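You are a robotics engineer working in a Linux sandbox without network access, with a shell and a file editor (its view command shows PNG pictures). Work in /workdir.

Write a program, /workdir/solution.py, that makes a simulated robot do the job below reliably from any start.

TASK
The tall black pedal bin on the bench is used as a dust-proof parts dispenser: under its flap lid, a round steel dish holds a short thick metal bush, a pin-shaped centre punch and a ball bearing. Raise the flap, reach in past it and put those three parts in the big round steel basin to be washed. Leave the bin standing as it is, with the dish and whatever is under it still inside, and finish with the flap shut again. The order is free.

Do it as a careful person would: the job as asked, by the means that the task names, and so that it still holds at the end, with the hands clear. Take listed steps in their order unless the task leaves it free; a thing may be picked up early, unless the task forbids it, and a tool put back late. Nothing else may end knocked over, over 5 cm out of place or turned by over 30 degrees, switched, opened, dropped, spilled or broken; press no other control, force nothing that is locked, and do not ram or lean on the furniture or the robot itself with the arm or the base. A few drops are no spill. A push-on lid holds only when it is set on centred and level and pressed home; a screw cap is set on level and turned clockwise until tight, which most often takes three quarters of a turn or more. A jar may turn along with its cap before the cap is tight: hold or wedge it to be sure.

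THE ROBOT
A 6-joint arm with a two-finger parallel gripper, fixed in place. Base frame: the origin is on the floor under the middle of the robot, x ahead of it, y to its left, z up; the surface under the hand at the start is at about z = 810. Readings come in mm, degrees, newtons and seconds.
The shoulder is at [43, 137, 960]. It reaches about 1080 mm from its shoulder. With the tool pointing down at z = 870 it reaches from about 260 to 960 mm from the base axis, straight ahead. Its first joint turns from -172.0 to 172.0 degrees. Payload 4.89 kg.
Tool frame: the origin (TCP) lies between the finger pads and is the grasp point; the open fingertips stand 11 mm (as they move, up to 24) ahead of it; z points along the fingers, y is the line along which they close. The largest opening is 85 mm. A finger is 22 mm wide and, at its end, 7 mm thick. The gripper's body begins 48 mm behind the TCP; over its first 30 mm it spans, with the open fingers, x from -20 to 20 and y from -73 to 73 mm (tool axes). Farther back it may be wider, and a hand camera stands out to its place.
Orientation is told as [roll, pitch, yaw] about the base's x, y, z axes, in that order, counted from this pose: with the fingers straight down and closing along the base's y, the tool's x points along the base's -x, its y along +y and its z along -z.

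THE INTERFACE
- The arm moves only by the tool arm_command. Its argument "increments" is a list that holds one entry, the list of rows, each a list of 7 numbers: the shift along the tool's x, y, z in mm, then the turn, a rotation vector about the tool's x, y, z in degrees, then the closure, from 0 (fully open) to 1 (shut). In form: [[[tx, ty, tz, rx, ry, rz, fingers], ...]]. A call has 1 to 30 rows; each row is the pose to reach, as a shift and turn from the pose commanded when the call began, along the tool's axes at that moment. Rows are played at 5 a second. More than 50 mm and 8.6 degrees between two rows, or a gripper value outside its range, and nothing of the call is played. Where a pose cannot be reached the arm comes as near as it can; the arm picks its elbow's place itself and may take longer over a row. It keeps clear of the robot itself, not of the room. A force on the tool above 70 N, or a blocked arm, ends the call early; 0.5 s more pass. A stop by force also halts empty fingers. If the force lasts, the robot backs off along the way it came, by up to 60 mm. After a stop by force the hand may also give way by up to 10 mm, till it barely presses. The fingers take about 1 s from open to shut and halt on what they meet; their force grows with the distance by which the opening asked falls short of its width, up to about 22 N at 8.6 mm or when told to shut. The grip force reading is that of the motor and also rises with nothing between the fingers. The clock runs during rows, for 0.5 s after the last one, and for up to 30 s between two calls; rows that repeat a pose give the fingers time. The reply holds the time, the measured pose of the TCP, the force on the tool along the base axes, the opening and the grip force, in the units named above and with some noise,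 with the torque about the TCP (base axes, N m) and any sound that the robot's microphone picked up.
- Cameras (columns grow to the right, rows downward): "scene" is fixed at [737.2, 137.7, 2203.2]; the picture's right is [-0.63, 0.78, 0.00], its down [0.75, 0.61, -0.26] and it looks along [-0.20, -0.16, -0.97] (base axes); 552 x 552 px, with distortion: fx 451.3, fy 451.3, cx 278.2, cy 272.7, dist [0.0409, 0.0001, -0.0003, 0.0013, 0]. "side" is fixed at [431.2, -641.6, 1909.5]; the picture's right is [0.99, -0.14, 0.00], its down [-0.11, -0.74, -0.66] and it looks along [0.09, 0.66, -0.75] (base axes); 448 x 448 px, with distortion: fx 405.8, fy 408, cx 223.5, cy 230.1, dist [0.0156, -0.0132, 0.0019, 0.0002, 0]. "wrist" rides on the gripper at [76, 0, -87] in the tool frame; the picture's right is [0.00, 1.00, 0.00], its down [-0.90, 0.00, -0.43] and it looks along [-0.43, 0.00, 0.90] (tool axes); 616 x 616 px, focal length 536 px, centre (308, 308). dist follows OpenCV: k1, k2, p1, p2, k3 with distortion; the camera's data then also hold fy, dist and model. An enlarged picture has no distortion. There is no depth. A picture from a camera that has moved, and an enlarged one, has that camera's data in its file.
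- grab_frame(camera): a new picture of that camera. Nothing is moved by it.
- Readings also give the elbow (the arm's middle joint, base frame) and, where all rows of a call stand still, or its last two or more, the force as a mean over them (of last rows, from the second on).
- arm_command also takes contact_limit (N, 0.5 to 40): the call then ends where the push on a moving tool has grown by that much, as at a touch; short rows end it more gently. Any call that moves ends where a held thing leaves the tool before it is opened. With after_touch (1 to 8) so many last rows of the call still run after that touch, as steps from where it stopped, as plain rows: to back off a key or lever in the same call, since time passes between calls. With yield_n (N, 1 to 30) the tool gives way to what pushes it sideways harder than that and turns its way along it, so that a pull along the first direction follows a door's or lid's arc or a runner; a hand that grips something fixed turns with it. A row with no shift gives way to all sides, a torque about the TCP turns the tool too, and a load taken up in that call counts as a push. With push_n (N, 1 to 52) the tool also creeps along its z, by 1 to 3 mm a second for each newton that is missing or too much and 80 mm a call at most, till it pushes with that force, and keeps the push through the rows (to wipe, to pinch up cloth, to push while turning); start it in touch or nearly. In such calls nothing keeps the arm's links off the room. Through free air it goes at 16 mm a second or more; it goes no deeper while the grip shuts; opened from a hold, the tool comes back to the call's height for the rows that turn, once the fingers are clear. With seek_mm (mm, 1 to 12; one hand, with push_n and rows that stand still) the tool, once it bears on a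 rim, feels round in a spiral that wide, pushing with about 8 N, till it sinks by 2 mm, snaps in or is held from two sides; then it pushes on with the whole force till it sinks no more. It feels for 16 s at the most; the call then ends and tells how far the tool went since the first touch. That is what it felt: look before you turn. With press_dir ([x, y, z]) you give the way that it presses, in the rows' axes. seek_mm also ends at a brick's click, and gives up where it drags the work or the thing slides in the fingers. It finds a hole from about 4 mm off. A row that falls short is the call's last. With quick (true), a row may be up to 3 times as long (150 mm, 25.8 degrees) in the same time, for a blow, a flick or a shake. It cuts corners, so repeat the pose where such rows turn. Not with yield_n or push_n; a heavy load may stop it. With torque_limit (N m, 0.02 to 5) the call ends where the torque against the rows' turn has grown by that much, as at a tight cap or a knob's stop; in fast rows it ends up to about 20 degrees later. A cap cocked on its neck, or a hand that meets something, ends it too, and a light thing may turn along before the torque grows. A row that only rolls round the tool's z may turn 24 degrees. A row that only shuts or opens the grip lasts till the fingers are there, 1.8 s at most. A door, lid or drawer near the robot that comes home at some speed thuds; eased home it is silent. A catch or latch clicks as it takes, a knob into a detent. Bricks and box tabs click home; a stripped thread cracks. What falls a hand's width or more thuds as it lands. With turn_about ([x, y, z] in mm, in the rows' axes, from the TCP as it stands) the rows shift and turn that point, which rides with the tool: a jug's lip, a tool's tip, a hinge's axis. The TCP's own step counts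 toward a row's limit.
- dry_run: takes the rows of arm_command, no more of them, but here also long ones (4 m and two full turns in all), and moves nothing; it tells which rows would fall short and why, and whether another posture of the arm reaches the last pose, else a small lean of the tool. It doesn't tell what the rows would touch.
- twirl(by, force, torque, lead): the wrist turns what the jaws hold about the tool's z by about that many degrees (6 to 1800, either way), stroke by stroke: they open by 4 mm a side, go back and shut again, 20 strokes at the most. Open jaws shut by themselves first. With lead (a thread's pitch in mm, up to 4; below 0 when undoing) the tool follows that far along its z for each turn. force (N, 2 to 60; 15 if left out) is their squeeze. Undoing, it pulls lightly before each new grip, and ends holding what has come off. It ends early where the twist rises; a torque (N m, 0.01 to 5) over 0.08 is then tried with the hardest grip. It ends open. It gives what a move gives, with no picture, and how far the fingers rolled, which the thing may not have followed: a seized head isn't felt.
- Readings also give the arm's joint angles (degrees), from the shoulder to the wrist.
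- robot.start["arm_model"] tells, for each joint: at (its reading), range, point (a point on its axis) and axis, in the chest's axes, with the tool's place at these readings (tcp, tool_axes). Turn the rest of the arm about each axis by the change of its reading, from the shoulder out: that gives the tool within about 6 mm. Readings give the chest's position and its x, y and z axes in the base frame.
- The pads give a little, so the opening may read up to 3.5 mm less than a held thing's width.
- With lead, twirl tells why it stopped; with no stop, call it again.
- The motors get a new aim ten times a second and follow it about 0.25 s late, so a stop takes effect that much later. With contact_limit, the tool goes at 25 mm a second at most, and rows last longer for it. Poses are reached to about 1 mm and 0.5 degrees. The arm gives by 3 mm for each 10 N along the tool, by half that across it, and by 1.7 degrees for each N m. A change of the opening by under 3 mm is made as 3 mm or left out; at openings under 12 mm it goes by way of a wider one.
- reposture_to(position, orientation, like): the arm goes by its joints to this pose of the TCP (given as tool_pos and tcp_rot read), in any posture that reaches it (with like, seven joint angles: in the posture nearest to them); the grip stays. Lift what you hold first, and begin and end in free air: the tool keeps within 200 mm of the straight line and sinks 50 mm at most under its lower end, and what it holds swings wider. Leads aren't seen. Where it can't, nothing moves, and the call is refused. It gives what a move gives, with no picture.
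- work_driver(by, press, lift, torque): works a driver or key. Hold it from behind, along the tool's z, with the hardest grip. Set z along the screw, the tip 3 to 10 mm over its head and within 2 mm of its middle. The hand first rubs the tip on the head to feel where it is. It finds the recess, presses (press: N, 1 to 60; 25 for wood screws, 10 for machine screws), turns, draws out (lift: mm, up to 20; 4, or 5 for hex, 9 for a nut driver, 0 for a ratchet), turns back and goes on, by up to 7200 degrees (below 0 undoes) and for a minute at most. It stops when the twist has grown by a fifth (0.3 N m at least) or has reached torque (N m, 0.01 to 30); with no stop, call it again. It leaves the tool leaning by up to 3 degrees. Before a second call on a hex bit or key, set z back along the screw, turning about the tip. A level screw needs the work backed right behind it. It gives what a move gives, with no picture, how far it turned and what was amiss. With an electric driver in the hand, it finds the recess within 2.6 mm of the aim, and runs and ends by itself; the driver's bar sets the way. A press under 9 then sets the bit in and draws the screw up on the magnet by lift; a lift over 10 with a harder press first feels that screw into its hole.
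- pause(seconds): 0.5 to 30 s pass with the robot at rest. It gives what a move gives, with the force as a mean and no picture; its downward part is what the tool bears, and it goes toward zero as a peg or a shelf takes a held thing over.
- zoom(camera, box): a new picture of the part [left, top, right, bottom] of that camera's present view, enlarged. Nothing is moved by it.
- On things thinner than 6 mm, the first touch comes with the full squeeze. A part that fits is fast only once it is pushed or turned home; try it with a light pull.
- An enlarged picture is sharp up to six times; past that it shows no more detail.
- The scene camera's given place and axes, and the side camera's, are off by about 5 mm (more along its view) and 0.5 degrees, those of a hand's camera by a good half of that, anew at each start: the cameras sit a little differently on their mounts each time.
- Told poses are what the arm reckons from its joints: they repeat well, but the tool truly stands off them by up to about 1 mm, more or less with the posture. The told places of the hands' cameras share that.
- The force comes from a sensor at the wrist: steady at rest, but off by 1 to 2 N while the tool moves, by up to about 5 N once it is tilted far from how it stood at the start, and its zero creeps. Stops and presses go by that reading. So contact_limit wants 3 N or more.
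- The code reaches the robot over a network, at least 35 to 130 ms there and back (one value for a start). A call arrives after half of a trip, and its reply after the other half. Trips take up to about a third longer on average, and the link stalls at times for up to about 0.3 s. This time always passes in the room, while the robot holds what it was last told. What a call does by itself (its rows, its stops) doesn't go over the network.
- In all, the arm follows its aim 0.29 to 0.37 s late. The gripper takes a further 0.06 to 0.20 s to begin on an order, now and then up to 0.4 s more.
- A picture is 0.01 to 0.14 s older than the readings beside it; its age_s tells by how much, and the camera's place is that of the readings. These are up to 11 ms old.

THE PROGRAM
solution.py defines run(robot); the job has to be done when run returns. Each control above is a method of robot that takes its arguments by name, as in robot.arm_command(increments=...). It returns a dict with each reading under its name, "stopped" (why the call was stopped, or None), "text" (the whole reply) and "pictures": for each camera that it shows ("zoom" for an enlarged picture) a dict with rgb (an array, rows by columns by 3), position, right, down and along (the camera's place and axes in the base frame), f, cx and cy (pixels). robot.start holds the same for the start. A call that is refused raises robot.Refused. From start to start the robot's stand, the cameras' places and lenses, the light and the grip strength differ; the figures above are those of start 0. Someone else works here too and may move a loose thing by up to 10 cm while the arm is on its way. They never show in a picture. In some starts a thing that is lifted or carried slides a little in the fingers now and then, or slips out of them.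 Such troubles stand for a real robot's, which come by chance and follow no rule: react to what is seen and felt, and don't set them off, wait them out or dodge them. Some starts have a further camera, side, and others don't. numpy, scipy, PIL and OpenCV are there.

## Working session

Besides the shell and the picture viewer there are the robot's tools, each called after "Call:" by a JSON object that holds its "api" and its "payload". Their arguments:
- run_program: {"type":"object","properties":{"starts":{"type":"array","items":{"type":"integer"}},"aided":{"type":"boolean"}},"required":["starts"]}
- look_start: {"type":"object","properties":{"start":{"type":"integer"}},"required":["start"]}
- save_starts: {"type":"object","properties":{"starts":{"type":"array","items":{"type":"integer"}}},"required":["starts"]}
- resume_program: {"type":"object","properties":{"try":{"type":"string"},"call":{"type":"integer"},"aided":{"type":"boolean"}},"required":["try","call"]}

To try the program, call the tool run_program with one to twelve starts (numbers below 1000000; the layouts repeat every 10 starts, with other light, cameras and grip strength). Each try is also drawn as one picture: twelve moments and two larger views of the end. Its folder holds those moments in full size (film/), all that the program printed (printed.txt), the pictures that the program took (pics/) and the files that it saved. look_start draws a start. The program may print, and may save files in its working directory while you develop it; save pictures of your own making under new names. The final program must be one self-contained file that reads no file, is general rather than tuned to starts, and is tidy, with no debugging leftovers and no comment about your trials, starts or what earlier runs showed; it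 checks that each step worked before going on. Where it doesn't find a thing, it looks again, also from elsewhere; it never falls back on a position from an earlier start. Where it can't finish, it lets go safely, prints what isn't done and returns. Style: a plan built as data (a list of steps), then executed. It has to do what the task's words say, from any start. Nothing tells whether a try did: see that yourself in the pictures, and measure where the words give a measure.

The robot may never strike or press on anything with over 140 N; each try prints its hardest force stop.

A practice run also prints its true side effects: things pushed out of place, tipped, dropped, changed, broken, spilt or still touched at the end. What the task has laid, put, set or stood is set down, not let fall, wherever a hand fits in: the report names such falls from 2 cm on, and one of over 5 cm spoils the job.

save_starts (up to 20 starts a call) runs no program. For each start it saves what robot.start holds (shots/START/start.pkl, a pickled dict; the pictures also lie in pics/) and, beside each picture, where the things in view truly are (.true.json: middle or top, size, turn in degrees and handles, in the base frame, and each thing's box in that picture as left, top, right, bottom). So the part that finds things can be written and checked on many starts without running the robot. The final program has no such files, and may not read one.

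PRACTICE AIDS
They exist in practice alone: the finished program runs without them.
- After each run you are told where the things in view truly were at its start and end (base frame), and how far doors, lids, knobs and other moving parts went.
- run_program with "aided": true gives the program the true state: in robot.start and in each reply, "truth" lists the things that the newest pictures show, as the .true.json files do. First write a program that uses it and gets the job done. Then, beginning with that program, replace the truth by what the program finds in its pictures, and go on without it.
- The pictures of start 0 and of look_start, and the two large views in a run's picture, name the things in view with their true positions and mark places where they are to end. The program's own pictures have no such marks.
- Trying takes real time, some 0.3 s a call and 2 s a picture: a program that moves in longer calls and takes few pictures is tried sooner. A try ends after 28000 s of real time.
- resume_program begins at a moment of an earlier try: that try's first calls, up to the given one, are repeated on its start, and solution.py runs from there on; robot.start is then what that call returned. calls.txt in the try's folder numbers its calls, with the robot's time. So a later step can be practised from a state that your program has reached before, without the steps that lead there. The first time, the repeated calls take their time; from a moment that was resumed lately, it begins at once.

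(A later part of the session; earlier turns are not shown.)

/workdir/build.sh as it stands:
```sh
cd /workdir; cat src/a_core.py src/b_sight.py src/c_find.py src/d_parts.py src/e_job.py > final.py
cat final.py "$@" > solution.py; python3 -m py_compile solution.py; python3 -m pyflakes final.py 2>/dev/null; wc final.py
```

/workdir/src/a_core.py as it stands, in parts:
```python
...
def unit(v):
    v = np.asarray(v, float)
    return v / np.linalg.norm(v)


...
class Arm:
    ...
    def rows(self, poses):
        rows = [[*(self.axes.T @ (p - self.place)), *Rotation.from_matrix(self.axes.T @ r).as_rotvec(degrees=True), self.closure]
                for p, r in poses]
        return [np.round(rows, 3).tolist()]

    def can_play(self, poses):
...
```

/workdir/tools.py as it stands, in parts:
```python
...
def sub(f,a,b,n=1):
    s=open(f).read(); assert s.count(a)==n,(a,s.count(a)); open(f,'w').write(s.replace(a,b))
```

Call:
{"api": "run_program", "payload": {"starts": [0,1,2]}}

```text
start 0: the program ran to its end; ended at 242 s after 192 calls; force stops 0; side effects: none; picture: runs/011_start0/film.png
truly, at the start (base frame, mm): pedal bin lid middle [480.0, -309.0, 1173.0], turned to -0.0 degrees (shut 0.0, open 94.0); steel basin middle [833.0, 262.0, 904.0], turned -90.0 degrees
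truly, at the end (base frame, mm): pedal bin lid middle [480.0, -309.0, 1173.0], turned to -0.0 degrees (shut 0.0, open 94.0); swing arm bush middle [931.0, 265.0, 891.0], turned 3.0 degrees; steel basin middle [833.0, 262.0, 904.0], turned -90.0 degrees; centre punch middle [889.0, 330.0, 870.0], turned 172.0 degrees
truly, parts that move: pedal bin lid turns from 0 (shut) to 94 (open) degrees: -0 at the start, -0 to 94 on the way, -0 at the end; choke lever turns from 0 (shut) to 60 (open) degrees: -0 at the start, -0 to -0 on the way, -0 at the end; pedal turns from 0 (shut) to 6 (open) degrees: -0 at the start, -0 to -0 on the way, -0 at the end; pliers arm turns from 0 (shut) to 30 (open) degrees: 0 at the start, 0 to 0 on the way, 0 at the end
put the ball bearing in the basin: the arm finds no free way
put the ball bearing in the basin: the arm finds no free way
put the ball bearing in the basin: the arm finds no free way
put the ball bearing in the basin: the arm finds no free way
Not done: put the ball bearing in the basin

start 1: the program ran to its end; ended at 250 s after 195 calls; force stops 0; side effects: none; picture: runs/011_start1/film.png
truly, at the start (base frame, mm): pedal bin lid middle [523.0, 15.0, 1173.0], turned to -0.0 degrees (shut 0.0, open 94.0); steel basin middle [369.0, 668.0, 904.0], turned -45.0 degrees; pedal bin middle [523.0, 14.0, 982.0], turned -135.0 degrees; pedal middle [417.0, 120.0, 849.0], turned to -0.0 degrees (shut 0.0, open 6.0)
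truly, at the end (base frame, mm): pedal bin lid middle [523.0, 15.0, 1173.0], turned to -0.0 degrees (shut 0.0, open 94.0); swing arm bush middle [430.0, 748.0, 891.0], turned 57.0 degrees; steel basin middle [369.0, 668.0, 904.0], turned -45.0 degrees; centre punch middle [354.0, 755.0, 869.0], turned -93.0 degrees
truly, parts that move: pedal bin lid turns from 0 (shut) to 94 (open) degrees: -0 at the start, -0 to 94 on the way, -0 at the end; pedal turns from 0 (shut) to 6 (open) degrees: -0 at the start, -0 to -0 on the way, -0 at the end; choke lever turns from 0 (shut) to 60 (open) degrees: -0 at the start, -0 to -0 on the way, -0 at the end; pliers arm turns from 0 (shut) to 30 (open) degrees: 0 at the start, 0 to 0 on the way, 0 at the end
put the ball bearing in the basin: the arm finds no free way
put the ball bearing in the basin: the arm finds no free way
put the ball bearing in the basin: the arm finds no free way
put the ball bearing in the basin: the arm finds no free way
Not done: put the ball bearing in the basin

start 2: the program ran to its end; ended at 240 s after 186 calls; force stops 0; side effects: none; picture: runs/011_start2/film.png
truly, at the start (base frame, mm): pedal bin lid middle [430.0, -359.0, 1173.0], turned to -0.0 degrees (shut 0.0, open 94.0); steel basin middle [783.0, 212.0, 904.0], turned -90.0 degrees; parts brush middle [786.0, 132.0, 914.0], turned -106.0 degrees; float bowl middle [725.0, 167.0, 856.0], turned -70.0 degrees; carburettor middle [747.0, 265.0, 892.0], turned 0.0 degrees; choke lever middle [779.0, 288.0, 918.0], turned to -0.0 degrees (shut 0.0, open 60.0)
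truly, at the end (base frame, mm): pedal bin lid middle [430.0, -359.0, 1173.0], turned to -0.0 degrees (shut 0.0, open 94.0); swing arm bush middle [882.0, 204.0, 891.0], turned -19.0 degrees; steel basin middle [783.0, 212.0, 904.0], turned -90.0 degrees; centre punch middle [836.0, 284.0, 870.0], turned -139.0 degrees
truly, parts that move: pedal bin lid turns from 0 (shut) to 94 (open) degrees: -0 at the start, -0 to 94 on the way, -0 at the end; choke lever turns from 0 (shut) to 60 (open) degrees: -0 at the start, -0 to -0 on the way, -0 at the end; pedal turns from 0 (shut) to 6 (open) degrees: -0 at the start, -0 to -0 on the way, -0 at the end; pliers arm turns from 0 (shut) to 30 (open) degrees: 0 at the start, 0 to 0 on the way, 0 at the end
put the ball bearing in the basin: the arm finds no free way
put the ball bearing in the basin: the arm finds no free way
put the ball bearing in the basin: the arm finds no free way
put the ball bearing in the basin: the arm finds no free way
Not done: put the ball bearing in the basin
```

```bash
cd /workdir; cut -c1-330 runs/011_start0/trace.txt
```

```text
travel 8.1 [712.1, 223.4, 1246.6] F [0.1, 0.3, 0.0] w 85.1 [7, 25, 45, 76, 89, -10] None 
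    find_basin Basin(floor=array([839. , 257.8, 854.2]), axes=array([[ 0.9, -0.3, -0.2],       [ 0.3,  1. , -0. ],       [ 0.2, -0. ,  1. ]])) 1.2s
travel 15.8 [469.0, -338.1, 1359.8] F [0.1, -0.3, -0.1] w 85.1 [-64, 18, 35, 38, 68, 56] None 
    find_flap [ 480.6 -308.8 1163.3] 0.2s
travel 24.1 [497.8, -282.3, 1361.8] F [0.0, 0.3, -0.7] w 85.1 [-36, 10, 49, 61, 115, -94] None 
    find_flap [ 480.3 -313.6 1163.1] 0.2s
    calibrate (array([ 480.5, -311.2, 1163.2]), array([0., 0., 0.])) 0.1s
    find_front [0. 1. 0.] 0.0s
choose_tab_grip 24.1 [497.8, -282.3, 1361.8] F [0.0, 0.3, -0.7] w 85.1 [-36, 10, 49, 61, 115, -94] None TabGrip(side=1, slants=(25, 46))
fingers 26.1 [497.8, -282.5, 1362.6] F [0.0, 0.0, -0.3] w 38.4 [-36, 10, 49, 61, 115, -94] None 
travel 33.7 [438.5, -123.0, 1163.5] F [-1.1, 2.9, 1.5] w 38.4 [-8, 4, 140, 235, 147, -90] None 
reach_tab 35.9 [453.4, -155.1, 1163.2] F [-1.8, 3.1, 2.0] w 38.4 [-14, 5, 140, 234, 140, -90] None 
touch 39.8 [453.1, -155.0, 1146.2] F [-1.2, 2.9, 4.5] w 39.2 [-14, 9, 140, 239, 141, -90] stopped in row 3: the force on the tool  True
feel_tab 39.8 [453.1, -155.0, 1146.2] F [-1.2, 2.9, 4.5] w 39.2 [-14, 9, 140, 239, 141, -90] stopped in row 3: the force on the tool  1161.8
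fingers 42.2 [453.2, -155.2, 1161.6] F [-1.9, 2.6, 1.3] w 14.3 [-14, 5, 140, 235, 140, -90] None 
fingers 51.0 [446.0, -449.6, 1438.9] F [-0.6, 0.1, 1.0] w 38.4 [-81, 8, 49, 64, 44, -77] None 
leave_tab 52.1 [420.3, -451.1, 1462.3] F [-0.3, 1.0, 0.8] w 38.4 [-84, 9, 43, 56, 44, -80] None 
fingers 53.8 [420.3, -451.1, 1462.2] F [-0.4, 1.0, 0.6] w 85.1 [-84, 9, 43, 56, 44, -80] None 
travel 60.1 [481.3, -262.0, 1223.0] F [-0.2, 0.5, -0.5] w 85.1 [-48, -1, 79, 78, 90, 43] None 
travel 63.7 [528.2, -302.7, 1223.6] F [-0.2, 0.5, -0.2] w 85.1 [-47, 8, 69, 77, 90, 123] None 
travel 69.7 [432.7, -302.8, 1224.0] F [-0.1, 0.2, 0.2] w 85.1 [-55, -3, 81, 78, 90, -45] None 
    find_dish [ 480.1 -309.7 1049.8] 1.3s
    find_dish [ 481.3 -310.4 1049.6] 1.2s
    find_dish [ 479.6 -310.8 1049.6] 1.4s
    calibrate (array([ 480.5, -311.2, 1161.4]), array([ 480.4, -310.7, 1048. ])) 0.2s
    find_part bush [ 480.4 -340.7 1068. ] [0.0, 0.0, 1.0] 0.62
    find_part ball bearing [ 455.4 -290.7 1055. ] [0.0, 0.0, 1.0] 0.73
    find_part centre punch [ 510.4 -311.2 1055.2] [-0.0, -1.0, 0.0] 0.41
choose_grasp 69.7 [432.7, -302.8, 1224.0] F [-0.1, 0.2, 0.2] w 85.1 [-55, -3, 81, 78, 90, -45] None (array([ 480.4, -340.7, 1088.1]), 100, 60.5)
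fingers 80.0 [432.7, -302.9, 1224.0] F [0.1, -0.1, 0.3] w 60.8 [-55, -3, 81, 78, 90, -45] None 
travel 83.0 [480.1, -340.8, 1226.5] F [-0.1, 0.6, -0.3] w 61.3 [-53, 5, 72, 78, 90, 27] None 
    find_dish [ 480.3 -310.6 1048. ] 0.1s
    find_part bush [ 480.3 -340.6 1068. ] [0.0, 0.0, 1.0] 0.62
fingers 93.1 [480.9, -340.5, 1088.6] F [1.0, 1.0, 0.3] w 47.6 [-53, 5, 93, 98, 90, 27] None 
pick 96.7 [480.7, -340.0, 1226.8] F [0.2, -0.1, -1.9] w 47.6 [-53, 6, 72, 78, 90, 27] None 
travel 102.0 [712.0, 223.4, 1246.5] F [0.1, 0.4, -1.3] w 47.3 [7, 26, 44, 76, 89, -10] None 
    find_basin Basin(floor=array([841.3, 260. , 853.9]), axes=array([[ 0.9, -0.3, -0.2],       [ 0.3,  1. ,  0. ],       [ 0.2, -0.1,  1. ]])) 1.4s
travel 105.8 [899.1, 265.4, 1082.4] F [-0.4, 0.9, -0.9] w 47.3 [9, 57, 16, 83, 92, -8] None 
touch 117.0 [927.8, 265.3, 912.1] F [0.2, 0.6, -0.5] w 47.3 [9, 60, 35, 105, 92, -9] stopped in row 3: the force on the tool  True
fingers 118.6 [927.9, 265.3, 913.0] F [0.2, 0.9, 0.3] w 56.8 [9, 60, 35, 105, 92, -9] None 
set_down 122.2 [898.8, 266.5, 1082.2] F [0.1, 0.5, -0.2] w 56.3 [9, 57, 17, 84, 92, -8] None 
put_in_basin 122.2 [898.8, 266.5, 1082.2] F [0.1, 0.5, -0.2] w 56.3 [9, 57, 17, 84, 92, -8] None [ 92. -24.  20.]
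fingers 123.9 [898.9, 266.4, 1081.2] F [0.1, 0.5, -0.6] w 85.1 [9, 57, 17, 84, 92, -8] None 
travel 127.9 [712.4, 223.3, 1246.5] F [0.2, 0.3, -0.5] w 85.1 [7, 26, 45, 76, 89, -10] None 
    find_basin Basin(floor=array([841.3, 259.8, 853.7]), axes=array([[ 0.9, -0.3, -0.2],       [ 0.3,  1. ,  0. ],       [ 0.2, -0.1,  1. ]])) 1.2s
    changed_area 4039 0.0s
choose_grasp 127.9 [712.4, 223.3, 1246.5] F [0.2, 0.3, -0.5] w 85.1 [7, 26, 45, 76, 89, -10] None (array([ 455.4, -290.7, 1072.7]), -40, 56.5)
fingers 130.8 [712.3, 223.3, 1246.5] F [0.0, 0.2, -0.5] w 56.3 [7, 26, 45, 76, 89, -10] None 
REFUSED WAY 34 would fall short: row 13, 14, 15, 16, 17 (row 13: joint 6 at its end (1 is at the shoulder); short by 7.0 mm and 59.0 degrees; another posture of the arm reaches the last pose)
REFUSED WAY 34 would fall short: row 13, 14, 15, 16, 17 (row 13: joint 6 at its end (1 is at the shoulder); short by 7.0 mm and 59.0 degrees; another posture of the arm reaches the last pose)
REFUSED WAY 34 would fall short: row 13, 14, 15, 16, 17 (row 13: joint 6 at its end (1 is at the shoulder); short by 7.0 mm and 59.0 degrees; another posture of the arm reaches the last pose)
REFUSED WAY 34 would fall short: row 13, 14, 15, 16, 17 (row 13: joint 6 at its end (1 is at the shoulder); short by 7.0 mm and 59.0 degrees; another posture of the arm reaches the last pose)
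REFUSED WAY 34 would fall short: row 13, 14, 15, 16, 17 (row 13: joint 6 at its end (1 is at the shoulder); short by 7.0 mm and 57.0 degrees; another posture of the arm reaches the last pose)
REFUSED WAY 34 would fall short: row 13, 14, 15, 16, 17 (row 13: joint 6 at its end (1 is at the shoulder); short by 7.0 mm and 57.0 degrees; another posture of the arm reaches the last pose)
REFUSED WAY 35 would fall short: row 14, 15, 16, 17, 18 (row 14: joint 6 at its end (1 is at the shoulder); short by 8.0 mm and 50.0 degrees; another posture of the arm reaches the last pose)
REFUSED WAY 35 would fall short: row 14, 15, 16, 17, 18 (row 14: joint 6 at its end (1 is at the shoulder); short by 7.0 mm and 54.0 degrees; another posture of the arm reaches the last pose)
!!! put the ball bearing in the basin: the arm finds no free way
choose_grasp 130.8 [712.3, 223.3, 1246.5] F [0.0, 0.2, -0.5] w 56.3 [7, 26, 45, 76, 89, -10] None (array([ 455.4, -290.7, 1072.7]), -40, 56.5)
fingers 134.1 [712.3, 223.3, 1246.5] F [0.1, 0.0, -0.5] w 56.3 [7, 26, 45, 76, 89, -10] None 
REFUSED WAY 34 would fall short: row 13, 14, 15, 16, 17 (row 13: joint 6 at its end (1 is at the shoulder); short by 7.0 mm and 59.0 degrees; another posture of the arm reaches the last pose)
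REFUSED WAY 34 would fall short: row 13, 14, 15, 16, 17 (row 13: joint 6 at its end (1 is at the shoulder); short by 7.0 mm and 59.0 degrees; another posture of the arm reaches the last pose)
REFUSED WAY 34 would fall short: row 13, 14, 15, 16, 17 (row 13: joint 6 at its end (1 is at the shoulder); short by 7.0 mm and 59.0 degrees; another posture of the arm reaches the last pose)
REFUSED WAY 34 would fall short: row 13, 14, 15, 16, 17 (row 13: joint 6 at its end (1 is at the shoulder); short by 7.0 mm and 59.0 degrees; another posture of the arm reaches the last pose)
REFUSED WAY 34 would fall short: row 13, 14, 15, 16, 17 (row 13: joint 6 at its end (1 is at the shoulder); short by 7.0 mm and 57.0 degrees; another posture of the arm reaches the last pose)
REFUSED WAY 34 would fall short: row 13, 14, 15, 16, 17 (row 13: joint 6 at its end (1 is at the shoulder); short by 7.0 mm and 57.0 degrees; another posture of the arm reaches the last pose)
REFUSED WAY 35 would fall short: row 14, 15, 16, 17, 18 (row 14: joint 6 at its end (1 is at the shoulder); short by 8.0 mm and 50.0 degrees; another posture of the arm reaches the last pose)
REFUSED WAY 35 would fall short: row 14, 15, 16, 17, 18 (row 14: joint 6 at its end (1 is at the shoulder); short by 7.0 mm and 54.0 degrees; another posture of the arm reaches the last pose)
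!!! put the ball bearing in the basin: the arm finds no free way
choose_grasp 134.1 [712.3, 223.3, 1246.5] F [0.1, 0.0, -0.5] w 56.3 [7, 26, 45, 76, 89, -10] None (array([ 455.4, -290.7, 1072.7]), -40, 56.5)
fingers 137.2 [712.3, 223.3, 1246.5] F [0.0, 0.3, -0.5] w 56.3 [7, 26, 45, 76, 89, -10] None 
REFUSED WAY 34 would fall short: row 13, 14, 15, 16, 17 (row 13: joint 6 at its end (1 is at the shoulder); short by 7.0 mm and 59.0 degrees; another posture of the arm reaches the last pose)
REFUSED WAY 34 would fall short: row 13, 14, 15, 16, 17 (row 13: joint 6 at its end (1 is at the shoulder); short by 7.0 mm and 59.0 degrees; another posture of the arm reaches the last pose)
REFUSED WAY 34 would fall short: row 13, 14, 15, 16, 17 (row 13: joint 6 at its end (1 is at the shoulder); short by 7.0 mm and 59.0 degrees; another posture of the arm reaches the last pose)
REFUSED WAY 34 would fall short: row 13, 14, 15, 16, 17 (row 13: joint 6 at its end (1 is at the shoulder); short by 7.0 mm and 59.0 degrees; another posture of the arm reaches the last pose)
REFUSED WAY 34 would fall short: row 13, 14, 15, 16, 17 (row 13: joint 6 at its end (1 is at the shoulder); short by 7.0 mm and 57.0 degrees; another posture of the arm reaches the last pose)
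REFUSED WAY 34 would fall short: row 13, 14, 15, 16, 17 (row 13: joint 6 at its end (1 is at the shoulder); short by 7.0 mm and 57.0 degrees; another posture of the arm reaches the last pose)
REFUSED WAY 35 would fall short: row 14, 15, 16, 17, 18 (row 14: joint 6 at its end (1 is at the shoulder); short by 8.0 mm and 50.0 degrees; another posture of the arm reaches the last pose)
REFUSED WAY 35 would fall short: row 14, 15, 16, 17, 18 (row 14: joint 6 at its end (1 is at the shoulder); short by 7.0 mm and 54.0 degrees; another posture of the arm reaches the last pose)
!!! put the ball bearing in the basin: the arm finds no free way
choose_grasp 137.2 [712.3, 223.3, 1246.5] F [0.0, 0.3, -0.5] w 56.3 [7, 26, 45, 76, 89, -10] None (array([ 455.4, -290.7, 1072.7]), -40, 56.5)
fingers 140.5 [712.3, 223.3, 1246.5] F [0.0, 0.2, -0.5] w 56.3 [7, 26, 45, 76, 89, -10] None 
REFUSED WAY 34 would fall short: row 13, 14, 15, 16, 17 (row 13: joint 6 at its end (1 is at the shoulder); short by 7.0 mm and 59.0 degrees; another posture of the arm reaches the last pose)
REFUSED WAY 34 would fall short: row 13, 14, 15, 16, 17 (row 13: joint 6 at its end (1 is at the shoulder); short by 7.0 mm and 59.0 degrees; another posture of the arm reaches the last pose)
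REFUSED WAY 34 would fall short: row 13, 14, 15, 16, 17 (row 13: joint 6 at its end (1 is at the shoulder); short by 7.0 mm and 59.0 degrees; another posture of the arm reaches the last pose)
REFUSED WAY 34 would fall short: row 13, 14, 15, 16, 17 (row 13: joint 6 at its end (1 is at the shoulder); short by 7.0 mm and 59.0 degrees; another posture of the arm reaches the last pose)
REFUSED WAY 34 would fall short: row 13, 14, 15, 16, 17 (row 13: joint 6 at its end (1 is at the shoulder); short by 7.0 mm and 57.0 degrees; another posture of the arm reaches the last pose)
REFUSED WAY 34 would fall short: row 13, 14, 15, 16, 17 (row 13: joint 6 at its end (1 is at the shoulder); short by 7.0 mm and 57.0 degrees; another posture of the arm reaches the last pose)
REFUSED WAY 35 would fall short: row 14, 15, 16, 17, 18 (row 14: joint 6 at its end (1 is at the shoulder); short by 8.0 mm and 50.0 degrees; another posture of the arm reaches the last pose)
REFUSED WAY 35 would fall short: row 14, 15, 16, 17, 18 (row 14: joint 6 at its end (1 is at the shoulder); short by 7.0 mm and 54.0 degrees; another posture of the arm reaches the last pose)
!!! put the ball bearing in the basin: the arm finds no free way
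choose_grasp 140.5 [712.3, 223.3, 1246.5] F [0.0, 0.2, -0.5] w 56.3 [7, 26, 45, 76, 89, -10] None (array([ 510.4, -308.2, 1075.2]), -90, 27.4)
fingers 144.5 [712.3, 223.3, 1246.5] F [-0.1, 0.3, -0.5] w 27.2 [7, 26, 45, 76, 89, -10] None 
travel 150.3 [510.9, -307.4, 1226.1] F [0.5, 0.1, -0.1] w 27.2 [-48, 6, 71, 78, 90, -138] None 
    find_dish [ 480.3 -310.9 1048. ] 0.1s
    find_part centre punch [ 510.3 -313.9 1055.2] [-0.0, -1.0, 0.0] 0.66
fingers 162.6 [510.0, -308.1, 1075.3] F [0.4, 0.3, 0.0] w 14.0 [-49, 6, 94, 100, 90, -139] None 
pick 166.2 [510.4, -308.0, 1227.1] F [0.1, 0.3, -1.5] w 14.0 [-48, 6, 71, 77, 90, -138] None 
travel 171.2 [712.4, 222.9, 1246.4] F [-0.7, 0.2, -1.1] w 14.0 [7, 25, 45, 76, 89, -10] None 
    find_basin Basin(floor=array([841.2, 260. , 853.9]), axes=array([[ 0.9, -0.3, -0.2],       [ 0.3,  1. ,  0. ],       [ 0.2, -0.1,  1. ]])) 1.5s
travel 176.3 [872.6, 327.5, 1063.7] F [-0.1, -0.1, -0.3] w 14.0 [14, 54, 24, 88, 92, 21] None 
touch 187.4 [901.9, 327.8, 896.8] F [0.0, 0.4, 1.0] w 14.0 [13, 60, 38, 108, 92, 21] stopped in row 3: the force on the tool  True
fingers 188.8 [901.8, 327.8, 896.9] F [-0.3, 0.5, 0.5] w 23.2 [13, 60, 38, 108, 92, 21] None 
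set_down 192.6 [871.4, 328.0, 1064.0] F [-0.1, 0.2, -0.4] w 23.2 [14, 54, 25, 88, 93, 21] None 
put_in_basin 192.6 [871.4, 328.0, 1064.0] F [-0.1, 0.2, -0.4] w 23.2 [14, 54, 25, 88, 93, 21] None [81.3 45.3  7.2]
fingers 194.7 [871.7, 328.1, 1063.9] F [-0.5, 0.7, -0.2] w 85.1 [14, 54, 25, 88, 93, 21] None 
travel 199.0 [712.0, 223.1, 1246.3] F [0.3, -0.2, 0.0] w 85.1 [7, 25, 45, 76, 89, -10] None 
    find_basin Basin(floor=array([841.3, 260. , 853.8]), axes=array([[ 0.9, -0.3, -0.2],       [ 0.3,  1. ,  0. ],       [ 0.2, -0.1,  1. ]])) 1.4s
    changed_area 370 0.0s
travel 205.4 [480.5, -262.1, 1223.4] F [0.4, 0.7, -0.1] w 85.1 [-48, -1, 79, 78, 90, 42] None 
    find_dish [ 480.4 -310.6 1048. ] 0.1s
fingers 207.6 [480.4, -262.0, 1223.4] F [0.4, 0.5, 0.0] w 38.1 [-48, -1, 79, 78, 90, 42] None 
travel 214.5 [420.3, -451.0, 1462.7] F [-0.7, 0.0, 1.4] w 38.1 [-84, 10, 42, 55, 44, -81] None 
reach_tab 216.6 [446.2, -450.4, 1438.0] F [-0.9, 0.4, 1.7] w 38.1 [-81, 8, 50, 65, 44, -76] None 
fingers 218.3 [446.2, -450.5, 1438.2] F [-0.9, -0.3, 1.6] w 5.3 [-80, 8, 50, 65, 45, -76] None 
fingers 219.8 [446.1, -450.5, 1438.1] F [-1.1, 0.1, 1.3] w 14.0 [-81, 8, 50, 65, 44, -76] None 
touch 231.0 [453.4, -155.0, 1158.7] F [-0.5, 1.6, 3.9] w 14.3 [-14, 6, 140, 235, 141, -90] stopped in row 4: the force on the tool  True
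feel_tab 231.0 [453.4, -155.0, 1158.7] F [-0.5, 1.6, 3.9] w 14.3 [-14, 6, 140, 235, 141, -90] stopped in row 4: the force on the tool  1161.8500000000001
fingers 233.4 [453.3, -154.9, 1161.6] F [-0.8, 2.0, 1.7] w 38.1 [-14, 6, 139, 235, 141, -90] None 
leave_tab 234.5 [439.2, -123.3, 1161.6] F [-1.3, 1.5, 1.8] w 38.1 [-8, 5, 140, 236, 147, -90] None 
fingers 236.4 [439.1, -123.3, 1161.6] F [-1.1, 1.7, 1.9] w 85.1 [-8, 5, 140, 236, 147, -90] None 
travel 242.1 [498.0, -285.1, 1360.7] F [0.3, 0.0, -0.1] w 85.1 [-36, 10, 49, 61, 115, -94] None 
    find_flap [ 480.4 -310.8 1161.3] 0.2s
    find_front [-0.  1.  0.] 0.0s
flap_is_shut 242.1 [498.0, -285.1, 1360.7] F [0.3, 0.0, -0.1] w 85.1 [-36, 10, 49, 61, 115, -94] None True
!!! Not done: put the ball bearing in the basin
```

```bash
cd /workdir && python - <<'E'
from tools import sub
sub('src/a_core.py','''        rows = [[*(self.axes.T @ (p - self.place)), *Rotation.from_matrix(self.axes.T @ r).as_rotvec(degrees=True), self.closure]
                for p, r in poses]
        return [np.round(rows, 3).tolist()]
''','''        """The poses as shifts and turns from the present one. The turns run on past half a turn without a jump."""
        rows, last = [], np.zeros(3)
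        for place, axes in poses:
            spin = Rotation.from_matrix(self.axes.T @ axes).as_rotvec(degrees=True)
            last = spin - 360 * unit(spin) if np.linalg.norm(spin - last) > 180 else spin
            rows.append([*(self.axes.T @ (place - self.place)), *last, self.closure])
        return [np.round(rows, 3).tolist()]
''')
E
sh build.sh src/dev.py; grep -v REFUSED runs/011_start1/trace.txt | cut -c1-200 | grep -v "^fingers\|find_basin"
```

```text
 1266  7058 58862 final.py
travel 10.0 [314.3, 586.4, 1260.7] F [0.2, 0.1, -0.1] w 85.1 [54, 23, 45, 67, 90, -7] None 
travel 19.0 [523.4, -12.9, 1360.2] F [-0.6, 1.2, 0.0] w 85.1 [-30, 6, 50, 42, 69, 55] None 
    find_flap [ 520.5   13.4 1155.3] 0.2s
travel 27.4 [520.5, 44.5, 1353.7] F [1.0, -0.4, 0.0] w 85.1 [2, 2, 59, 62, 116, -89] None 
    find_flap [ 527.9   14.  1155.6] 0.2s
    calibrate (array([ 524.2,   13.7, 1155.4]), array([0., 0., 0.])) 0.1s
    find_front [-0.7  0.7  0. ] 0.0s
choose_tab_grip 27.4 [520.5, 44.5, 1353.7] F [1.0, -0.4, 0.0] w 85.1 [2, 2, 59, 62, 116, -89] None TabGrip(side=1, slants=(25, 46))
travel 36.4 [361.9, 117.1, 1155.1] F [0.8, 2.3, 4.1] w 38.4 [30, -7, 153, 236, 140, -90] None 
reach_tab 38.5 [393.6, 104.7, 1155.3] F [0.2, 2.6, 4.6] w 38.4 [22, -7, 153, 236, 132, -90] None 
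touch 41.7 [394.2, 105.5, 1146.7] F [0.7, 2.8, 5.6] w 38.4 [22, -4, 154, 239, 132, -90] stopped in row 3: the force on the tool  True
feel_tab 41.7 [394.2, 105.5, 1146.7] F [0.7, 2.8, 5.6] w 38.4 [22, -4, 154, 239, 132, -90] stopped in row 3: the force on the tool  1161.9
leave_tab 54.4 [581.2, -127.6, 1462.7] F [-1.6, 1.9, 1.6] w 38.4 [-49, 9, 39, 42, 44, -95] None 
travel 61.7 [490.0, 48.8, 1223.4] F [0.3, -0.2, -0.2] w 85.1 [-12, -10, 87, 77, 90, 33] None 
travel 67.1 [551.6, 53.6, 1224.2] F [-0.1, 0.3, -0.5] w 85.1 [-10, -1, 79, 78, 90, 115] None 
travel 73.1 [484.5, -14.1, 1223.7] F [-0.2, 0.2, 0.2] w 85.1 [-20, -11, 88, 77, 90, -55] None 
    find_dish [ 525.6   11.8 1043.1] 1.9s
    find_dish [ 522.7   12.2 1043.6] 1.6s
    find_dish [ 526.1   14.7 1043.1] 1.8s
    calibrate (array([ 524.2,   13.7, 1160.3]), array([ 524.1,   13.7, 1047.6])) 0.3s
    find_part bush [ 545.1   -7.8 1067.6] [0.0, 0.0, 1.0] 0.6
    find_part ball bearing [ 492.1   10.2 1054.6] [0.0, 0.0, 1.0] 0.67
    find_part centre punch [ 547.1   33.7 1054.8] [0.69, -0.72, 0.0] 0.41
choose_grasp 73.1 [484.5, -14.1, 1223.7] F [-0.2, 0.2, 0.2] w 85.1 [-20, -11, 88, 77, 90, -55] None (array([ 545.1,   -7.8, 1087.7]), 140, 60.5)
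travel 87.4 [544.5, -7.6, 1226.7] F [0.3, 0.2, -0.2] w 60.8 [-17, -2, 80, 78, 90, 23] None 
    find_dish [ 524.4   13.3 1047.6] 0.1s
    find_part bush [ 545.4   -7.7 1067.6] [0.0, 0.0, 1.0] 0.63
pick 102.1 [544.9, -8.3, 1226.6] F [0.4, -0.1, -1.7] w 47.7 [-17, -2, 80, 78, 90, 23] None 
travel 107.8 [313.8, 586.1, 1260.8] F [0.4, -0.1, -1.5] w 47.7 [54, 23, 45, 67, 90, -7] None 
travel 112.7 [408.6, 724.7, 1080.8] F [-0.9, 0.1, -1.0] w 47.7 [55, 38, 50, 98, 92, -7] None 
touch 124.0 [429.2, 745.4, 909.9] F [-0.4, 0.7, 0.4] w 47.7 [55, 47, 61, 118, 92, -8] stopped in row 3: the force on the tool  True
set_down 129.0 [408.1, 724.7, 1080.8] F [-0.1, -0.3, -0.1] w 57.3 [55, 38, 50, 98, 92, -7] None 
put_in_basin 129.0 [408.1, 724.7, 1080.8] F [-0.1, -0.3, -0.1] w 57.3 [55, 38, 50, 98, 92, -7] None [ 96. -16.  20.]
travel 134.8 [314.2, 586.3, 1261.6] F [0.0, -0.3, -0.1] w 85.1 [54, 22, 45, 68, 90, -7] None 
    changed_area 3895 0.0s
choose_grasp 134.8 [314.2, 586.3, 1261.6] F [0.0, -0.3, -0.1] w 85.1 [54, 22, 45, 68, 90, -7] None (array([ 492.1,   10.2, 1072.4]), 10, 56.5)
!!! put the ball bearing in the basin: the arm finds no free way
choose_grasp 137.9 [314.1, 586.3, 1261.5] F [0.3, -0.1, -0.5] w 56.3 [54, 22, 45, 68, 90, -7] None (array([ 492.1,   10.2, 1072.4]), 10, 56.5)
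!!! put the ball bearing in the basin: the arm finds no free way
choose_grasp 141.8 [314.1, 586.3, 1261.5] F [0.4, -0.1, -0.4] w 56.3 [54, 22, 45, 68, 90, -7] None (array([ 492.1,   10.2, 1072.4]), 10, 56.5)
!!! put the ball bearing in the basin: the arm finds no free way
choose_grasp 145.8 [314.1, 586.3, 1261.5] F [0.7, -0.2, -0.3] w 56.3 [54, 22, 45, 68, 90, -7] None (array([ 492.1,   10.2, 1072.4]), 10, 56.5)
!!! put the ball bearing in the basin: the arm finds no free way
choose_grasp 149.7 [314.1, 586.3, 1261.5] F [0.1, -0.2, -0.5] w 56.3 [54, 22, 45, 68, 90, -7] None (array([ 545. ,   35.8, 1074.8]), -46, 27.4)
travel 160.3 [545.2, 35.6, 1227.2] F [0.1, 0.0, -0.4] w 27.2 [-12, -2, 80, 78, 90, -146] None 
    find_dish [ 524.4   14.  1047.6] 0.1s
    find_part centre punch [ 545.4   35.  1054.8] [0.72, -0.69, 0.0] 0.6
pick 175.3 [545.3, 35.8, 1227.4] F [0.1, -0.4, -1.5] w 14.1 [-12, -2, 80, 78, 90, -146] None 
travel 180.6 [315.0, 586.4, 1260.7] F [0.4, -0.6, -0.7] w 14.1 [54, 23, 44, 67, 90, -7] None 
travel 186.4 [331.5, 750.7, 1061.1] F [-0.5, 0.0, -0.6] w 14.1 [61, 38, 55, 102, 93, -26] None 
touch 197.7 [353.1, 769.5, 892.1] F [-0.5, 0.2, 1.1] w 14.1 [61, 47, 64, 120, 93, -27] stopped in row 3: the force on the tool  True
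set_down 203.2 [332.9, 750.1, 1060.7] F [0.3, 0.2, -0.7] w 23.0 [61, 38, 54, 101, 93, -26] None 
put_in_basin 203.2 [332.9, 750.1, 1060.7] F [0.3, 0.2, -0.7] w 23.0 [61, 38, 54, 101, 93, -26] None [77.3 62.7  7.2]
travel 208.3 [313.7, 586.6, 1260.9] F [0.2, 0.2, -0.6] w 85.1 [54, 23, 44, 67, 90, -7] None 
    changed_area 289 0.0s
travel 215.0 [489.7, 48.3, 1222.0] F [0.4, 0.0, -0.6] w 85.1 [-12, -10, 87, 78, 90, 34] None 
    find_dish [ 524.2   13.5 1047.6] 0.1s
travel 222.2 [581.5, -127.6, 1463.1] F [-1.8, 1.1, 1.2] w 37.8 [-49, 9, 39, 42, 44, -95] None 
reach_tab 224.4 [598.1, -108.6, 1438.2] F [-1.7, 0.9, 1.3] w 37.8 [-46, 6, 48, 52, 44, -90] None 
touch 238.4 [394.6, 104.6, 1158.9] F [0.6, 2.1, 5.5] w 14.1 [22, -8, 153, 234, 132, -90] stopped in row 3: the force on the tool  True
feel_tab 238.4 [394.6, 104.6, 1158.9] F [0.6, 2.1, 5.5] w 14.1 [22, -8, 153, 234, 132, -90] stopped in row 3: the force on the tool  1161.95
leave_tab 242.0 [361.4, 117.0, 1161.9] F [0.8, 2.7, 4.3] w 38.1 [31, -8, 153, 234, 141, -90] None 
travel 249.6 [523.8, 44.2, 1360.5] F [1.5, 0.3, 0.0] w 84.8 [2, 4, 56, 60, 116, -90] None 
    find_flap [ 524.3   13.9 1160.1] 0.2s
    find_front [-0.7  0.7  0. ] 0.0s
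flap_is_shut 249.6 [523.8, 44.2, 1360.5] F [1.5, 0.3, 0.0] w 84.8 [2, 4, 56, 60, 116, -90] None True
!!! Not done: put the ball bearing in the basin
```

Call:
{"api": "run_program", "payload": {"starts": [20,21,22]}}

```text
start 20: the program ran to its end; ended at 283 s after 156 calls; force stops 0; side effects: none; picture: runs/012_start20/film.png
truly, at the start (base frame, mm): pedal bin lid middle [480.0, -309.0, 1173.0], turned to -0.0 degrees (shut 0.0, open 94.0); steel basin middle [833.0, 262.0, 904.0], turned -90.0 degrees
truly, at the end (base frame, mm): pedal bin lid middle [480.0, -309.0, 1173.0], turned to -0.0 degrees (shut 0.0, open 94.0); swing arm bush middle [933.0, 265.0, 891.0], turned 0.0 degrees; steel basin middle [833.0, 261.0, 904.0], turned -90.0 degrees; centre punch middle [900.0, 203.0, 872.0], turned 172.0 degrees; ball bearing middle [891.0, 322.0, 871.0], turned 120.0 degrees
truly, parts that move: pedal bin lid turns from 0 (shut) to 94 (open) degrees: -0 at the start, -0 to 94 on the way, -0 at the end; choke lever turns from 0 (shut) to 60 (open) degrees: -0 at the start, -0 to -0 on the way, -0 at the end; pedal turns from 0 (shut) to 6 (open) degrees: -0 at the start, -0 to -0 on the way, -0 at the end; pliers arm turns from 0 (shut) to 30 (open) degrees: 0 at the start, 0 to 0 on the way, 0 at the end
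The three parts are in the basin and the flap is shut.

start 21: the program ran to its end; ended at 287 s after 147 calls; force stops 0; side effects: none; picture: runs/012_start21/film.png
truly, at the start (base frame, mm): pedal bin lid middle [523.0, 15.0, 1173.0], turned to -0.0 degrees (shut 0.0, open 94.0); steel basin middle [369.0, 668.0, 904.0], turned -45.0 degrees; pedal bin middle [523.0, 14.0, 982.0], turned -135.0 degrees; pedal middle [417.0, 120.0, 849.0], turned to -0.0 degrees (shut 0.0, open 6.0)
truly, at the end (base frame, mm): pedal bin lid middle [523.0, 15.0, 1173.0], turned to -0.0 degrees (shut 0.0, open 94.0); swing arm bush middle [423.0, 749.0, 891.0], turned 56.0 degrees; steel basin middle [367.0, 666.0, 903.0], turned -45.0 degrees; centre punch middle [353.0, 756.0, 869.0], turned -93.0 degrees; ball bearing middle [289.0, 618.0, 844.0], turned 161.0 degrees
truly, parts that move: pedal bin lid turns from 0 (shut) to 94 (open) degrees: -0 at the start, -0 to 94 on the way, -0 at the end; pedal turns from 0 (shut) to 6 (open) degrees: -0 at the start, -0 to -0 on the way, -0 at the end; choke lever turns from 0 (shut) to 60 (open) degrees: -0 at the start, -0 to -0 on the way, -0 at the end; pliers arm turns from 0 (shut) to 30 (open) degrees: 0 at the start, 0 to 0 on the way, 0 at the end
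The three parts are in the basin and the flap is shut.

start 22: the program ran to its end; ended at 294 s after 154 calls; force stops 0; side effects: none; picture: runs/012_start22/film.png
truly, at the start (base frame, mm): pedal bin lid middle [430.0, -359.0, 1173.0], turned to -0.0 degrees (shut 0.0, open 94.0); steel basin middle [783.0, 212.0, 904.0], turned -90.0 degrees; parts brush middle [786.0, 132.0, 914.0], turned -106.0 degrees; float bowl middle [725.0, 167.0, 856.0], turned -70.0 degrees; carburettor middle [747.0, 265.0, 892.0], turned 0.0 degrees; choke lever middle [779.0, 288.0, 918.0], turned to -0.0 degrees (shut 0.0, open 60.0)
truly, at the end (base frame, mm): pedal bin lid middle [430.0, -359.0, 1173.0], turned to -0.0 degrees (shut 0.0, open 94.0); swing arm bush middle [881.0, 222.0, 891.0], turned 2.0 degrees; steel basin middle [780.0, 212.0, 903.0], turned -90.0 degrees; centre punch middle [832.0, 282.0, 869.0], turned -164.0 degrees; ball bearing middle [694.0, 235.0, 845.0], turned 117.0 degrees
truly, parts that move: pedal bin lid turns from 0 (shut) to 94 (open) degrees: -0 at the start, -0 to 94 on the way, -0 at the end; choke lever turns from 0 (shut) to 60 (open) degrees: -0 at the start, -0 to -0 on the way, -0 at the end; pedal turns from 0 (shut) to 6 (open) degrees: -0 at the start, -0 to -0 on the way, -0 at the end; pliers arm turns from 0 (shut) to 30 (open) degrees: 0 at the start, 0 to 0 on the way, 0 at the end
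The three parts are in the basin and the flap is shut.
```

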